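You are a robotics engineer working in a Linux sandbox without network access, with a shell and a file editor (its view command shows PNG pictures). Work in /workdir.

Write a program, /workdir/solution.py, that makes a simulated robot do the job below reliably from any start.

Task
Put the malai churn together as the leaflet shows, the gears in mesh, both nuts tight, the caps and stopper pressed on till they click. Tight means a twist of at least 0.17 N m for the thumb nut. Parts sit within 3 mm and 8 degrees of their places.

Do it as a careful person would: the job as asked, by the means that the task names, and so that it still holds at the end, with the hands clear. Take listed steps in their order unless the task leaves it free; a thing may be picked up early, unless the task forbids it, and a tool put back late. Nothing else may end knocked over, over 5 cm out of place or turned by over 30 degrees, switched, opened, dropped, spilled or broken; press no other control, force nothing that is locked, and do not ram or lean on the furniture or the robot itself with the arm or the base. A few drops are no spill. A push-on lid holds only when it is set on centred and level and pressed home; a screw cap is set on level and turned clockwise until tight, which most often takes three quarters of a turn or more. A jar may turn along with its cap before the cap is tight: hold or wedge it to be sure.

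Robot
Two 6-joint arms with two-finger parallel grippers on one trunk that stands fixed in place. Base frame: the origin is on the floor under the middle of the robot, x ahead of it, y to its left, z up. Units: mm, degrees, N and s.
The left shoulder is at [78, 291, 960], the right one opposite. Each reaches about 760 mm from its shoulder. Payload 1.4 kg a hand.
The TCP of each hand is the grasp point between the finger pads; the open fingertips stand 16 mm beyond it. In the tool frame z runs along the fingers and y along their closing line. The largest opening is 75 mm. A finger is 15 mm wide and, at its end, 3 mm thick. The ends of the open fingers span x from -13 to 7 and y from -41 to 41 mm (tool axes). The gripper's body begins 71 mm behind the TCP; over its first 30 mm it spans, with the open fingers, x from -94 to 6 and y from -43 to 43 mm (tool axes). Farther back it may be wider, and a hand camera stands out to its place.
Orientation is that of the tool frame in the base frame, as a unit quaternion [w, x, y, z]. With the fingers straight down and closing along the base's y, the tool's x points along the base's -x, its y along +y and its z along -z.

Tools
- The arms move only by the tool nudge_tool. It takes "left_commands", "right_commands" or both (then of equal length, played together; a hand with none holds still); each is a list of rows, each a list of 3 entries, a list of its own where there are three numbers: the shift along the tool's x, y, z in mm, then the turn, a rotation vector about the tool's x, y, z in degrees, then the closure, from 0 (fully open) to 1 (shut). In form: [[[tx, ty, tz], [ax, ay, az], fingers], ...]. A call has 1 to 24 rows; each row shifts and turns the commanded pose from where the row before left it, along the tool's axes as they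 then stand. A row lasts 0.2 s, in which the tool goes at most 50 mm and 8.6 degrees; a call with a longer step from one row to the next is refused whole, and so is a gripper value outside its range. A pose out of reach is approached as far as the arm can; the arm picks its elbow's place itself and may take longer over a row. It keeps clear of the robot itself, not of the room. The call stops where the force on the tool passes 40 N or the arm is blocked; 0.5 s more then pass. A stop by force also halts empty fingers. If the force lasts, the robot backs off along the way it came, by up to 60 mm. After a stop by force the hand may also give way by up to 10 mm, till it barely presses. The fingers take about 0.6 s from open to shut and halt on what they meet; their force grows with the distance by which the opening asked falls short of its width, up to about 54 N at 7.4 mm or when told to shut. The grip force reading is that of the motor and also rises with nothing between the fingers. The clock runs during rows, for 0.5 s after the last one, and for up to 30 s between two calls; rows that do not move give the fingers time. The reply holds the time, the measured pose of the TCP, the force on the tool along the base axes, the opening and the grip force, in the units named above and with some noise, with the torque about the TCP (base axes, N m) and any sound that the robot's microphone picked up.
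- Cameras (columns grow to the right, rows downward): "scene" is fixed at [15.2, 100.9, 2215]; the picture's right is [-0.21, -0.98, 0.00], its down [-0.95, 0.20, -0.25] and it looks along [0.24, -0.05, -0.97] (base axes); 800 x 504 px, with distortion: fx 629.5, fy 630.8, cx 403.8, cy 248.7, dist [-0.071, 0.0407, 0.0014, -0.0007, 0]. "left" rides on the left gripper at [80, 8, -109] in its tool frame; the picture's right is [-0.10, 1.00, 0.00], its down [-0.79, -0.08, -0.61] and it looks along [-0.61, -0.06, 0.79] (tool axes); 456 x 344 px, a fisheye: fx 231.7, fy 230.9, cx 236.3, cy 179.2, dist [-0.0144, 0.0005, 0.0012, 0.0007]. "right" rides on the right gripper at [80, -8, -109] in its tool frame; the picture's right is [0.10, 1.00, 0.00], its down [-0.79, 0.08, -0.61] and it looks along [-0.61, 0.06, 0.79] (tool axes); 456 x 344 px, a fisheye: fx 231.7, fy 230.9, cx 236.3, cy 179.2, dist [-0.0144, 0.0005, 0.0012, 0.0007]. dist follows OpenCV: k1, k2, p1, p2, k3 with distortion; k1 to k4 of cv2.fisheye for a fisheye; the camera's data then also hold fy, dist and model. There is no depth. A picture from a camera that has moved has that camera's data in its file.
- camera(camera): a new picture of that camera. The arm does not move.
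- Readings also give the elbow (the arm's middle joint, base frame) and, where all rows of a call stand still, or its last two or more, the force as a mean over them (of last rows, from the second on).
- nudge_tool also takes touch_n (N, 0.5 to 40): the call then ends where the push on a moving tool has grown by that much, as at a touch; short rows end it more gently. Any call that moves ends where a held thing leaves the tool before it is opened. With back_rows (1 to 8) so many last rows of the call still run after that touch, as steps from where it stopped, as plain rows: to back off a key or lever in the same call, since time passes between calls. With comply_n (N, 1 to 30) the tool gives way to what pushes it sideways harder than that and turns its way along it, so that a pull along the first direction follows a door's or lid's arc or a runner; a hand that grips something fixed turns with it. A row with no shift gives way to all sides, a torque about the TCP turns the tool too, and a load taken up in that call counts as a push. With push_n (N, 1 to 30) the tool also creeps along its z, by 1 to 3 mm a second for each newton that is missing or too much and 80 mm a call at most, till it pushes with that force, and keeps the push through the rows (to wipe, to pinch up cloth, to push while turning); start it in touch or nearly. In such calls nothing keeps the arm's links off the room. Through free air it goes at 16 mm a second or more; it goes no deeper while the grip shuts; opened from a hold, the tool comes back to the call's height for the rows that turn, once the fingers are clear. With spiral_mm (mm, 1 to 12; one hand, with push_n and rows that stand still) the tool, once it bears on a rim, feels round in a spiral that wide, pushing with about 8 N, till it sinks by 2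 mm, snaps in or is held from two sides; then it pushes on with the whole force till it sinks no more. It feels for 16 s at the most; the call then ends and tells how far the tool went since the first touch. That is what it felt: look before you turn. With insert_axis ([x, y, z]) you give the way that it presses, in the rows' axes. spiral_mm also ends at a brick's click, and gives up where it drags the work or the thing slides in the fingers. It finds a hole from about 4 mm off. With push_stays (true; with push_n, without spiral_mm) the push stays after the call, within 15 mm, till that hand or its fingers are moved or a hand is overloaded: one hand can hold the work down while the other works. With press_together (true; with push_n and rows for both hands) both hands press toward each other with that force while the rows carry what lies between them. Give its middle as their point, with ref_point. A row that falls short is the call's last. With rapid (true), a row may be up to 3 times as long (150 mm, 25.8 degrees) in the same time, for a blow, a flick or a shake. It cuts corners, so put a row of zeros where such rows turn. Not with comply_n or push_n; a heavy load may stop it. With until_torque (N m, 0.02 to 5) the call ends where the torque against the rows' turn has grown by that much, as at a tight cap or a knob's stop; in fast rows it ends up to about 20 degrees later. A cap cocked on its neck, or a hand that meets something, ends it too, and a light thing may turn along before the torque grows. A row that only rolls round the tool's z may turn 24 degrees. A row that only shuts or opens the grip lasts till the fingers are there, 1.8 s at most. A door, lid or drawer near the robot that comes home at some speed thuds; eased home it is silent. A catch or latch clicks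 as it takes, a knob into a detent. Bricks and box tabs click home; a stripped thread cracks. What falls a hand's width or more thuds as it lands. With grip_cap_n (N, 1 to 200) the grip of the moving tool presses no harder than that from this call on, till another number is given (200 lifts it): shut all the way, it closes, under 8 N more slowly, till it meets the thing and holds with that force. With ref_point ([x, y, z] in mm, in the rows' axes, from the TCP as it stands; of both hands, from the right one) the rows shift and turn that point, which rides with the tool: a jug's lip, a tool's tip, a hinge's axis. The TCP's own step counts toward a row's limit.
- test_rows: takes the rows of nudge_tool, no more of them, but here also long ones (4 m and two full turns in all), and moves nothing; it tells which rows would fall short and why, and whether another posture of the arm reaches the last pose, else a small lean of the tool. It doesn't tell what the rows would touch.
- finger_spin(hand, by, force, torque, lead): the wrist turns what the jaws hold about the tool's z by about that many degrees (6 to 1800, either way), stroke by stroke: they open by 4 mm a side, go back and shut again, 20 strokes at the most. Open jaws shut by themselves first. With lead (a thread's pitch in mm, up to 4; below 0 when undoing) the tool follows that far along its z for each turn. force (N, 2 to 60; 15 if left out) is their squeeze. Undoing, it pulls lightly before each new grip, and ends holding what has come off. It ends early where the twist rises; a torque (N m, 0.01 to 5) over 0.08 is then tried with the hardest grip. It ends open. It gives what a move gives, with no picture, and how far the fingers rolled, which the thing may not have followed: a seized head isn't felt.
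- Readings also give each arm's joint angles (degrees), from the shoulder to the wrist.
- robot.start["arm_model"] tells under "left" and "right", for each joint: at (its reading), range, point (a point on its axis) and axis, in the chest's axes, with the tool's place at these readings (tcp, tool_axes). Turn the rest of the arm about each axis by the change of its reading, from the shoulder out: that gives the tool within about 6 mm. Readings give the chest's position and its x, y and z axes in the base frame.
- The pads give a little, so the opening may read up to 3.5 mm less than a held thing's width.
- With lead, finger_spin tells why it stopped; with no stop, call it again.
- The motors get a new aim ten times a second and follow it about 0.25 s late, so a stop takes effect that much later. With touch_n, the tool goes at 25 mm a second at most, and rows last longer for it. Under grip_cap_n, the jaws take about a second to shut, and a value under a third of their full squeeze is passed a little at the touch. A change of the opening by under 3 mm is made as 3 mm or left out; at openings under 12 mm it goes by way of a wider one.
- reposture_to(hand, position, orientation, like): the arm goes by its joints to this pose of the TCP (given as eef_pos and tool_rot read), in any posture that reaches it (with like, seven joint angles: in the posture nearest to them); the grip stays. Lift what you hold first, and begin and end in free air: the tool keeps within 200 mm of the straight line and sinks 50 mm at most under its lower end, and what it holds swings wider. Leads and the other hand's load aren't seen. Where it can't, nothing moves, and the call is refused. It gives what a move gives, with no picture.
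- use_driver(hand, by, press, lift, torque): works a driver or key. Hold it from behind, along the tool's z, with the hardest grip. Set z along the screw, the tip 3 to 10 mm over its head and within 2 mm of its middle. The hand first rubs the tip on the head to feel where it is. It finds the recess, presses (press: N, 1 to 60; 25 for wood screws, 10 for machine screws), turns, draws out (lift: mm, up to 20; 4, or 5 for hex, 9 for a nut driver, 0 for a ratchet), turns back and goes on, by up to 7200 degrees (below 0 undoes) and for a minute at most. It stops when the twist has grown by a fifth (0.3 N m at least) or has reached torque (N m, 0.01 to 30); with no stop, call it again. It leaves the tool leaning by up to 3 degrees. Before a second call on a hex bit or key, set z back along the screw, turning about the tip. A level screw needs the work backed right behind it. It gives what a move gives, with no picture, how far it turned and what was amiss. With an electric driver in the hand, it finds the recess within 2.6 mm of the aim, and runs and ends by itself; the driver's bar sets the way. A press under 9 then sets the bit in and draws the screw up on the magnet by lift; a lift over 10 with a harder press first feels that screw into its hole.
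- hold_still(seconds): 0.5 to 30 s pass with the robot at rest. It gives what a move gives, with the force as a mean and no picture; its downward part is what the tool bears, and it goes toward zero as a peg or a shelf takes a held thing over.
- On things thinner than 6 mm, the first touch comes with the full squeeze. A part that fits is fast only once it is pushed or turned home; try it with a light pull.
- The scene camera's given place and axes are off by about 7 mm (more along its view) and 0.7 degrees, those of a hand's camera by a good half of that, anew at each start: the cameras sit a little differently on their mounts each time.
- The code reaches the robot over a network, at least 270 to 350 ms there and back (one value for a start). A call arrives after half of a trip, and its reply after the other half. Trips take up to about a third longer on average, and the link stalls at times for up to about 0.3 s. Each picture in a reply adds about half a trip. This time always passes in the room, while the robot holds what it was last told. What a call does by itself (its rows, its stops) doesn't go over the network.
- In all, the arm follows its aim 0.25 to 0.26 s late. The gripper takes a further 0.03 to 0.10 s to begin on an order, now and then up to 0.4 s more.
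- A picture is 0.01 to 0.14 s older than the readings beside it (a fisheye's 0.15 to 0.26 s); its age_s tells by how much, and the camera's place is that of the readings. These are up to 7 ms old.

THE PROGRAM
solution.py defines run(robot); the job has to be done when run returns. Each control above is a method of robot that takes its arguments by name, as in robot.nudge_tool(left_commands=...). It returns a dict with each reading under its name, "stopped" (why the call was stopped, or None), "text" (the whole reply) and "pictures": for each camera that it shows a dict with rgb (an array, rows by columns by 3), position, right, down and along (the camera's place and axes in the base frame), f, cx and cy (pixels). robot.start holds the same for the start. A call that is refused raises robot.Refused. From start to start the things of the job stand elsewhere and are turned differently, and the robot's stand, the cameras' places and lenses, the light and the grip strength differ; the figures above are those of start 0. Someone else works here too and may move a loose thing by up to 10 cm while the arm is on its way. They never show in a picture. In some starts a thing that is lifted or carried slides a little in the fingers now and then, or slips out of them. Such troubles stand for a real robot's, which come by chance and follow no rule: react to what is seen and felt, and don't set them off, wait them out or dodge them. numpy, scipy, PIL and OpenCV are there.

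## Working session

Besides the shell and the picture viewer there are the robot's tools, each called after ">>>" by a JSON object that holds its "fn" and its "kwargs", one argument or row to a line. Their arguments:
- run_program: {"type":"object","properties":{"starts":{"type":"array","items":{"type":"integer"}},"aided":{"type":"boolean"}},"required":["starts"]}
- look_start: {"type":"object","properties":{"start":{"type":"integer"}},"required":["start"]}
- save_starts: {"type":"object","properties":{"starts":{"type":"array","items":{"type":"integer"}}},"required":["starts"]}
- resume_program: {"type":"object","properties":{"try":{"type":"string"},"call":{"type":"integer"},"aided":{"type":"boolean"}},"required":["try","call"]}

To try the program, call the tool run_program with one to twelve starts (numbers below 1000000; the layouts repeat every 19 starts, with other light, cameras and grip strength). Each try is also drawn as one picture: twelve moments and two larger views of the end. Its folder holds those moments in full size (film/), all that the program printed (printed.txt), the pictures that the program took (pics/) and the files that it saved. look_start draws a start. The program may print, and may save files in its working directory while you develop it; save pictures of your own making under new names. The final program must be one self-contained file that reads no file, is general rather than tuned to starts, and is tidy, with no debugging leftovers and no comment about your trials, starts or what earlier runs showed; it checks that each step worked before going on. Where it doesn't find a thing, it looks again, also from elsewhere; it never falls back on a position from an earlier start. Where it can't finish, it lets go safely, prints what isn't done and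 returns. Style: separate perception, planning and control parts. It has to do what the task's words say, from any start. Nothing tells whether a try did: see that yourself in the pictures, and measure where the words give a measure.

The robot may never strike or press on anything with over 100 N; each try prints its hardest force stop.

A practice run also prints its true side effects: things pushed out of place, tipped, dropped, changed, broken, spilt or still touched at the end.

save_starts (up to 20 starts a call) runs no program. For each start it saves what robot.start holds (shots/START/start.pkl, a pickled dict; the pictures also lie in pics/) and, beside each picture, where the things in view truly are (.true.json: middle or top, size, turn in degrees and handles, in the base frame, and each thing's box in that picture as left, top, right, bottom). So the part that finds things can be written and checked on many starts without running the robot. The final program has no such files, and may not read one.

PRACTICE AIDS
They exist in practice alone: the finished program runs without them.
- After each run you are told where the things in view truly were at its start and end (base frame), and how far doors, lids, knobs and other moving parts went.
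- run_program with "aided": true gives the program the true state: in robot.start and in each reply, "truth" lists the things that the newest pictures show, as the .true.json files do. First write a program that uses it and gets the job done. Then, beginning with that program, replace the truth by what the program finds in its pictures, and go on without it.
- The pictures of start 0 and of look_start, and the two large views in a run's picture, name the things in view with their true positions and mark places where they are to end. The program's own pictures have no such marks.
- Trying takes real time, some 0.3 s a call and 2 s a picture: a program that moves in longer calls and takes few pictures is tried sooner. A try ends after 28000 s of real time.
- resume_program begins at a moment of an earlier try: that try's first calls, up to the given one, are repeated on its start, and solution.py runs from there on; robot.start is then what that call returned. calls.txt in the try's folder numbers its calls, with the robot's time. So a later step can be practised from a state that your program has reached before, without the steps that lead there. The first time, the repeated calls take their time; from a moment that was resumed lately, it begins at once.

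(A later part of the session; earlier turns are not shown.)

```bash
            mover.lower(arm, churn.seat(place, yaw, place.drop - 2) @ inv(arm.held.T))
            log(' DOWN', difference(arm.T @ arm.held.T, churn.seat(place, yaw)), arm.force)  #D
        if place.home in ("push", "click"):
            arm.look()  #D
            for force in (8, 14, 20, 26):
                clicked = arm.press(force)
                log(' PRESSED', difference(arm.T @ arm.held.T, churn.seat(place, yaw)), arm.force)  #D
                if clicked:
                    break
        arm.look()  #D
        self.let_go(arm) if place.home != "screw" else self.tighten(arm)
        part.T = churn.seat(place, yaw)
        churn.add(part, place)
        mover.rise(arm, churn.mouth(place, 0, yaw, 22)[2, 3] - part.T[2, 3])
        view = arm.look()
        churn.see(view, True)
        before = part.T
        score = churn.refit(part, [view], information([0.5, 0.5, 4, 0.5, 0.5, 4]) + spin_lock(part), reaches=(6, 4, 3, 2, 2))
        log('PLACED', part.name, '%.2f' % score, difference(part.T, before), truth(part))  #D

    def tighten(self, arm):
        arm.relax()
        arm.held = None
        for _ in range(4):
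            if arm.spin(0.25, 1.0):
                break
        arm.look()  #D


# ======================================================================================================
# The job: the leaflet's steps
# ======================================================================================================

class Job:
    def __init__(self, robot):
        self.rig, self.world = Rig(robot), World()
        self.mover = Mover(self.rig, self.world)
        self.scout = Scout(self.mover)
        self.churn = Churn(self.scout.get_bearings())
        self.handler = Handler(self.mover, self.churn)

    def arms_for(self, part):
        return sorted(self.rig.arms, key=lambda arm: level_distance(part.middle, arm.kin.foot))

    def bring_pot(self):
        pot = self.churn["pot"]
        plan = plan_pot(self.world, self.rig.arms, pot)
        log('===== pot', pot.T[:3, 3], plan and (plan[1].hand, plan[3][:3, 3]))  #D
        if plan:
            _, arm, grip, T = plan
            self.handler.transfer(arm, pot, grip, T)
            self.churn.views = []
            self.churn.see(arm.look(), True)

    def restage(self, part):
        for arm in self.arms_for(part):
            plan = plan_restage(self.world, arm, part)
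            if plan:
                log('RESTAGE', part.name, 'tilt %.0f -> %.0f' % (tilt(part.T), tilt(plan[2])), 'score %.1f' % plan[0], plan[2][:3, 3], 'cost', plan[1].cost)  #D
                self.handler.transfer(arm, part, *plan[1:])
                self.world.parts.remove(part)
                self.scout.examine(part.name, np.array([*part.middle[:2], BOARD_TOP + 5]))
                return
        raise Trouble(f"there is no way to take the {part.name}")

    def try_step(self, place):
        """Goes a step toward getting the part to its place. Tells whether it is there."""
        parts = [part for part in self.world.parts if part.name == place.name and part not in self.churn.parts]
        if not parts:
            self.scout.find_anywhere(place.name)
            return False
        parts.sort(key=lambda part: tilt(part.T))
        for part in parts:
            for arm in self.arms_for(part):
                plan = plan_mount(self.world, arm, part, self.churn, place)
                if plan:
                    self.handler.mount(arm, part, plan[1], place, plan[2])
                    return True
        self.restage(parts[0])
        return False

    def recover(self, trouble):
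        for arm in self.rig.arms:
            if arm.held:
                raise trouble
        if isinstance(trouble, Missing):
            self.scout.find_again(trouble.part)

    def do(self, place):
        log('=====', place.name, ck(self))  #D
        for _ in range(6):
            try:
                if self.try_step(place):
                    return True
            except Trouble as trouble:
                log('TROUBLE', trouble, ck(self))  #D
                self.recover(trouble)
        return False


def run(robot):
    job = Job(robot)
    job.bring_pot()
    for place in LEAFLET_STEPS:
        if not job.do(place):
            print("Not done:", place.name)
            break
    for arm in job.rig.arms:
        job.mover.park(arm)
E
python3 - <<'E'
p='/workdir/dev/ck.py'; s=open(p).read()
s=s.replace("    d.update({('H', k): v for k, v in HOLDS.items()})\n","    d.update({('P', k): v for k, v in enumerate(LEAFLET_STEPS)})\n")
s=s.replace("if isinstance(o, View): st.pop('light', None); st.pop('tints', None); st['ridges'] = None","if isinstance(o, View): st['light'] = None")
s=s.replace("        if isinstance(o, View): o.light = cv2.GaussianBlur(LINEAR[o.rgb], (0, 0), 0.6); o.tints = {}\n","        if isinstance(o, View): o.rgb = cv2.imread(picture_file(os.path.dirname(path), o))[..., ::-1].copy(); o.light = cv2.GaussianBlur(LINEAR[o.rgb], (0, 0), 0.6)\n")
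s=s.replace("import pickle, zlib, io","import pickle, zlib, io, os, glob\ndef picture_file(d, v):\n    fs = sorted((f for f in glob.glob(getattr(v, 'folder', d) + '/pics/*.png') if not f.split('/')[-1].startswith('000')), key=lambda f: int(f.split('/')[-1].split('_')[0]))\n    v.folder = getattr(v, 'folder', d); return fs[v.index]")
open(p,'w').write(s)
p='/workdir/dev/harness.py'; s=open(p).read()
s=s.replace("v = _look(self); v.call = len(CALLS)","v = _look(self); v.call = len(CALLS); v.index = len(LOOKS)")
s=s.replace("tag=TAG[0], errors","tag=TAG[0], by=sys._getframe(1).f_code.co_name, held=self.held and (self.held.body.name, self.held.T.copy()), white=self.white, errors")
s=s.replace("_run = run\n","""AB = {'churn pot':'pot','churn spindle':'spindle','churn paddle':'paddle','paddle spacer':'spacer','churn lid':'lid','brass bush':'bush','small gear':'gear','thrust ring':'ring','crank gear':'crank','axle cap':'axle cap','spindle cap':'spindle cap','filler stopper':'stopper','thumb nut':'nut'}
ROBOT = [None]
def truth(part):
    ts = [t for k, v in ROBOT[0].truth.items() if AB.get(k) == part.name for t in v]
    if not ts: return ''
    t = min(ts, key=lambda t: np.linalg.norm(part.middle - t['centre']))
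    return 'TRUE %s yaw %d tilt %d err %s' % (t['centre'], t['yaw'], t.get('tilt', 0), (part.middle - t['centre']).round(1))
def ck(job):
    save_ck(job, f'ck_{len(CALLS)}.pkl'); return f'ck_{len(CALLS)} rss {resource.getrusage(0).ru_maxrss // 1024}'
import resource
_run = run
""").replace("    lg = Logged(robot)\n","    lg = ROBOT[0] = Logged(robot)\n")
s=s.replace("            k = {a: b for a, b in r.items() if a != 'pictures'}","            k = {a: b for a, b in r.items() if a != 'pictures' and (a != 'text' or r['stopped'] or 'heard' in b or name not in ('nudge_tool', 'camera'))}")
s=s.replace("strangers=v.strangers,","strangers=v.strangers[v.strangers[:, 3] > 8].astype(np.float32),")
s=s.replace("import pickle, time, traceback, os, sys\n","import pickle, time, traceback, os, sys\ncv2.setNumThreads(1)\n")
open(p,'w').write(s)
p='/workdir/dev/off.py'; s=open(p).read()
s=s.replace("def log(*a): print(*a)\n","def log(*a): print(*a)\ndef truth(p): return ''\ndef ck(j): return ''\n")
open(p,'w').write(s)
E
echo "" > dev/none.py; ./build.sh dev/none.py
cat > dev/t4.py <<'E'
exec(open('/workdir/dev/r1.py').read().split("if __name__")[0])
for path in sorted(glob.glob('/workdir/runs/01[23]_*'))[int(sys.argv[1])::2]:
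    L=dataset(path.split('/')[-1])[0]; W,vs,sc=scene(L); arms=L['rig'].arms
    for a in arms: a.q=a.home; a.width=40
    for t in L['parts']:
        n=AB[t['name']]; c=np.array([*t['centre'][:2],755.])
        if n in KINDS:
            s,b=recognise(n,c,nearest(L['views'],c,3),W)
            if s>.36: W.parts.append(b)
    pot=W.parts[0]; t0=time.time(); pl=plan_pot(W,arms,pot)
    print(L['n'],'pot',pot.T[:2,3].round(),'awk %.0f'%awkwardness(pot.T,arms),pl and (pl[1].hand,pl[3][:2,3],'awk %.0f'%awkwardness(pl[3],arms),'lean %.0f'%lean(pl[2].T)),'%.1fs'%(time.time()-t0))
    if pl: pot.T=pl[3]
    ch=Churn(pot)
    for place in LEAFLET_STEPS:
        parts=sorted([p for p in W.parts if p.name==place.name and p not in ch.parts],key=lambda p:tilt(p.T))
        if not parts: print('   missing',place.name); continue
        p=parts[0]; arm=min(arms,key=lambda a:level_distance(p.middle,a.kin.foot)); t0=time.time()
        for k in range(3):
            pm=plan_mount(W,arm,p,ch,place)
            if pm: break
            pr=plan_restage(W,arm,p)
            print('   restage',p.name,'r %.0f'%level_distance(p.middle,arm.kin.foot),'tilt %.0f'%tilt(p.T),pr and '-> %.0f score %.1f leans %.0f %.0f cost %.1f'%(tilt(pr[2]),pr[0],lean(p.T@pr[1].T),lean(pr[2]@pr[1].T),pr[1].cost),'%.1fs'%(time.time()-t0),flush=True)
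            if not pr: break
            T=pr[2]; z=T[:3,2]; tl=tilt(T)
            p.T=pose(T[:3,3],swing(z,EZ if tl<50 else -EZ if tl>130 else unit(z*[1,1,0]))@T[:3,:3])
            if tl>130: p.T=p.T@pose(EZ*2*KINDS[p.name].centre[2],rot(EX*180))
            W.set_down(p)
        if not pm: print('   NO MOUNT',p.name)
        elif pm[0]<12 : print('   low mount',p.name,'%.1f'%pm[0])
        p.T=ch.seat(place,pm[2] if pm else place.yaws[0]); ch.add(p,place)
E
export OMP_NUM_THREADS=1 OPENBLAS_NUM_THREADS=1; time (python3 dev/t4.py 0 > tmp/t4a.txt 2>&1 & python3 dev/t4.py 1 > tmp/t4b.txt 2>&1; wait); cat tmp/t4[ab].txt | cut -c1-150
```

```text
0 pot [464.  73.] awk 188 ('left', array([360.,   0.]), 'awk 25', 'lean 10') 0.2s
   restage paddle r 273 tilt 88 -> 35 score 5.4 leans 15 55 cost 1.7 0.2s
   restage paddle r 337 tilt 89 -> 35 score 10.5 leans 8 55 cost 0.7 0.2s
   restage stopper r 520 tilt 0 -> 0 score 17.1 leans 20 20 cost 0.0 1.0s
   restage nut r 568 tilt 2 -> 5 score 14.0 leans 28 25 cost 0.0 1.0s
   restage gear r 268 tilt 38 -> 0 score 12.5 leans 8 30 cost 2.0 0.6s
3 pot [485. 119.] awk 208 ('left', array([360.,  60.]), 'awk 74', 'lean 10') 0.2s
   restage paddle r 467 tilt 89 -> 35 score 8.9 leans 9 55 cost 1.7 0.2s
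   restage paddle r 288 tilt 90 -> 35 score 7.6 leans 8 55 cost 0.7 0.2s
   restage ring r 383 tilt 0 -> 0 score 15.3 leans 0 0 cost 2.5 0.6s
   restage ring r 380 tilt 0 -> 0 score 16.0 leans 0 0 cost 2.5 1.2s
   restage ring r 380 tilt 0 -> 0 score 16.0 leans 0 0 cost 2.5 1.8s
   NO MOUNT ring
   restage bush r 435 tilt 0 -> 0 score 18.7 leans 0 0 cost 0.0 1.1s
   restage bush r 380 tilt 0 -> 0 score 19.5 leans 0 0 cost 0.0 2.2s
   restage bush r 380 tilt 0 -> 0 score 19.5 leans 0 0 cost 0.0 3.2s
   NO MOUNT bush
   missing stopper
   restage nut r 544 tilt 0 -> 5 score 15.8 leans 20 15 cost 0.0 1.0s
   low mount nut 9.1
   low mount nut 3.7
   restage crank r 308 tilt 15 -> 0 score 19.5 leans 9 10 cost 0.0 1.1s
   restage crank r 350 tilt 0 -> 0 score 19.8 leans 0 0 cost 0.0 2.3s
   restage crank r 350 tilt 0 -> 0 score 19.8 leans 0 0 cost 0.0 3.5s
   NO MOUNT crank
   restage gear r 431 tilt 1 -> 0 score 14.9 leans 1 0 cost 1.0 0.8s
   restage gear r 370 tilt 0 -> 0 score 14.1 leans 0 0 cost 1.0 1.6s
   restage gear r 370 tilt 0 -> 0 score 15.5 leans 0 0 cost 1.0 2.4s
   NO MOUNT gear
   restage axle cap r 576 tilt 0 -> 5 score 12.9 leans 30 25 cost 1.0 0.8s
   restage axle cap r 350 tilt 0 -> 0 score 17.5 leans 0 0 cost 1.0 1.7s
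   restage axle cap r 350 tilt 0 -> 0 score 18.4 leans 0 0 cost 1.0 2.6s
   NO MOUNT axle cap
10 pot [378.  -4.] awk 79 ('right', array([280., -20.]), 'awk 0', 'lean 10') 0.3s
   restage paddle r 388 tilt 6 -> 0 score 19.5 leans 6 0 cost 0.0 0.7s
   restage spacer r 235 tilt 43 -> 5 score 12.5 leans 14 25 cost 2.0 0.5s
   restage paddle r 134 tilt 89 None 0.3s
   NO MOUNT paddle
   restage spindle cap r 447 tilt 180 -> 100 score 6.7 leans 40 40 cost 1.0 1.4s
   restage spindle cap r 350 tilt 90 -> 20 score 8.6 leans 30 40 cost 1.0 1.7s
2 pot [309. 119.] awk 88 ('left', array([270.,  40.]), 'awk 0', 'lean 10') 0.3s
   restage paddle r 177 tilt 12 -> 5 score 15.8 leans 28 35 cost 0.0 0.8s
   restage lid r 468 tilt 9 -> 0 score 18.5 leans 9 0 cost 0.0 0.9s
   restage ring r 481 tilt 49 -> 15 score 9.4 leans 12 35 cost 2.5 0.5s
   restage gear r 222 tilt 26 None 3.0s
   NO MOUNT gear
   restage spindle cap r 473 tilt 180 -> 100 score 7.1 leans 30 50 cost 1.0 1.6s
   restage spindle cap r 350 tilt 90 -> 20 score 10.0 leans 20 50 cost 2.0 2.0s
   restage axle cap r 298 tilt 0 -> 0 score 17.8 leans 0 0 cost 1.0 0.9s
   restage axle cap r 350 tilt 0 -> 0 score 18.2 leans 0 0 cost 1.0 1.8s
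   restage axle cap r 350 tilt 0 -> 0 score 18.2 leans 0 0 cost 1.0 2.7s
   NO MOUNT axle cap
6 pot [397.  56.] awk 122 ('left', array([320.,   0.]), 'awk 0', 'lean 10') 0.2s
   restage paddle r 237 tilt 1 -> 0 score 15.5 leans 1 0 cost 2.0 0.9s
   low mount spacer 9.1
   restage paddle r 289 tilt 12 -> 0 score 19.0 leans 6 10 cost 0.0 0.7s
   missing bush
   restage stopper r 200 tilt 34 -> 15 score 11.6 leans 19 35 cost 0.0 0.6s
   restage stopper r 350 tilt 0 -> 0 score 14.2 leans 20 20 cost 1.0 2.0s
   restage stopper r 350 tilt 0 -> 0 score 13.0 leans 20 20 cost 0.0 3.3s
   NO MOUNT stopper
8 pot [392.  57.] awk 140 ('left', array([310.,   0.]), 'awk 0', 'lean 10') 0.3s
   restage spacer r 590 tilt 0 -> 5 score 12.1 leans 30 25 cost 3.0 0.6s
   restage bush r 200 tilt 89 -> 90 score 15.9 leans 11 10 cost 2.0 1.0s
   restage bush r 319 tilt 90 -> 20 score 10.7 leans 40 30 cost 0.0 1.4s
   restage stopper r 499 tilt 54 -> 20 score 12.3 leans 16 50 cost 1.0 0.4s
1 pot [383. -16.] awk 83 ('right', array([310., -10.]), 'awk 2', 'lean 10') 0.3s
   low mount paddle 10.8
   restage lid r 516 tilt 8 -> 0 score 16.8 leans 32 40 cost 0.0 0.9s
   restage ring r 214 tilt 35 None 2.3s
   NO MOUNT ring
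   restage axle cap r 527 tilt 180 -> 100 score 8.8 leans 40 40 cost 1.0 1.4s
   restage axle cap r 350 tilt 90 -> 20 score 10.6 leans 30 40 cost 1.0 1.7s
4 pot [395.  43.] awk 79 ('left', array([320.,   0.]), 'awk 0', 'lean 10') 0.2s
   restage paddle r 240 tilt 88 -> 35 score 7.7 leans 9 55 cost 1.7 0.2s
   restage crank r 495 tilt 0 -> 5 score 15.9 leans 10 5 cost 0.0 1.2s
   restage crank r 421 tilt 0 -> 0 score 19.2 leans 0 0 cost 0.0 2.4s
   restage crank r 420 tilt 0 -> 0 score 19.7 leans 0 0 cost 0.0 3.6s
   NO MOUNT crank
   restage axle cap r 203 tilt 0 -> 0 score 12.1 leans 0 0 cost 1.0 0.9s
   restage axle cap r 350 tilt 0 -> 0 score 18.5 leans 0 0 cost 1.0 1.8s
   restage axle cap r 350 tilt 0 -> 0 score 18.5 leans 0 0 cost 1.0 2.6s
   NO MOUNT axle cap
11 pot [477.  50.] awk 151 ('left', array([410.,   0.]), 'awk 67', 'lean 10') 0.2s
   restage paddle r 424 tilt 0 -> 0 score 18.9 leans 0 0 cost 0.0 0.7s
   restage paddle r 399 tilt 0 -> 0 score 19.7 leans 0 0 cost 0.0 1.5s
   restage paddle r 399 tilt 0 -> 0 score 19.7 leans 0 0 cost 0.0 2.2s
   NO MOUNT paddle
   restage spacer r 557 tilt 0 -> 5 score 14.0 leans 20 15 cost 2.0 0.6s
   restage paddle r 311 tilt 88 -> 35 score 1.5 leans 21 55 cost 1.7 0.4s
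   low mount paddle 11.6
   restage lid r 565 tilt 1 -> 0 score 17.8 leans 29 30 cost 0.0 0.9s
   low mount bush 12.0
   restage stopper r 369 tilt 0 -> 0 score 19.0 leans 0 0 cost 0.0 1.1s
   restage stopper r 390 tilt 0 -> 0 score 19.9 leans 0 0 cost 0.0 2.2s
   restage stopper r 390 tilt 0 -> 0 score 19.9 leans 0 0 cost 0.0 3.3s
   NO MOUNT stopper
   restage nut r 574 tilt 0 -> 5 score 13.6 leans 30 25 cost 0.0 1.1s
   low mount nut 9.5
   low mount nut 3.7
   restage crank r 547 tilt 0 -> 0 score 17.9 leans 30 30 cost 0.0 1.2s
   restage gear r 377 tilt 0 -> 0 score 15.2 leans 0 0 cost 1.0 0.8s
   restage gear r 360 tilt 0 -> 0 score 15.4 leans 0 0 cost 1.0 1.7s
   restage gear r 360 tilt 0 -> 0 score 15.4 leans 0 0 cost 1.0 2.5s
   NO MOUNT gear
   restage axle cap r 597 tilt 0 -> 5 score 10.0 leans 40 35 cost 1.0 0.8s
5 pot [429.  27.] awk 121 ('left', array([320.,   0.]), 'awk 0', 'lean 10') 0.2s
   restage bush r 222 tilt 84 -> 90 score 15.7 leans 19 10 cost 1.0 0.9s
   restage bush r 350 tilt 90 -> 20 score 11.3 leans 40 30 cost 0.0 1.4s
   restage nut r 503 tilt 87 -> 10 score 12.8 leans 38 40 cost 1.0 0.3s
   restage gear r 198 tilt 38 -> 20 score 9.5 leans 17 30 cost 1.0 0.6s
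   restage axle cap r 315 tilt 0 -> 0 score 17.9 leans 0 0 cost 1.0 0.9s
   restage axle cap r 350 tilt 0 -> 0 score 18.3 leans 0 0 cost 1.0 1.8s
   restage axle cap r 350 tilt 0 -> 0 score 18.3 leans 0 0 cost 1.0 2.7s
   NO MOUNT axle cap
7 pot [454. -52.] awk 129 ('left', array([310., -10.]), 'awk 0', 'lean 10') 0.3s
   restage lid r 483 tilt 7 -> 0 score 19.2 leans 13 20 cost 0.0 1.0s
9 pot [430.   3.] awk 136 ('left', array([360., -20.]), 'awk 39', 'lean 10') 0.2s
   low mount paddle 7.8
   restage lid r 565 tilt 9 -> 0 score 18.3 leans 21 30 cost 0.0 1.0s
   low mount crank 10.7
   restage axle cap r 287 tilt 88 -> 90 score 14.9 leans 8 10 cost 1.0 0.9s
   restage axle cap r 350 tilt 90 -> 20 score 11.0 leans 40 30 cost 1.0 1.3s
real	2m13.484s
user	4m21.680s
sys	0m0.859s
```

```bash
cd /workdir && ls && ls src dev && wc -l src/*.py && cat build.sh
```

```text
__pycache__
build.sh
dev
pics
runs
shots
solution.py
src
start0
tmp
dev:
a2.py
a4.py
a5.py
a6.py
ba0.py
ba1.py
base0.py
c1.py
ck.py
common.py
ctl0.py
edge.py
fin.py
harness.py
kin.py
m1.py
m2.py
none.py
off.py
p1.py
p2.py
p3.py
p4.py
p5.py
p6.py
p7.py
r1.py
r2.py
r3.py
s1.py
shapes.py
t1.py
t2.py
t3.py
t4.py
util.py
v1.py
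v2.py

src:
a_geometry.py
b_things.py
c_robot.py
d_perception.py
e_survey.py
f_planning.py
g_control.py
h_job.py
   274 src/a_geometry.py
   184 src/b_things.py
   142 src/c_robot.py
   326 src/d_perception.py
   294 src/e_survey.py
   305 src/f_planning.py
   252 src/g_control.py
   390 src/h_job.py
  2167 total
#!/bin/sh
# build.sh -> final program;  build.sh dev/x.py [more] -> dev program with harness
cd /workdir
if [ -z "$1" ]; then cat src/*.py | grep -v '#D$' > solution.py; else cat src/*.py dev/ck.py "$@" dev/harness.py > solution.py; fi
python3 -m py_compile solution.py
```

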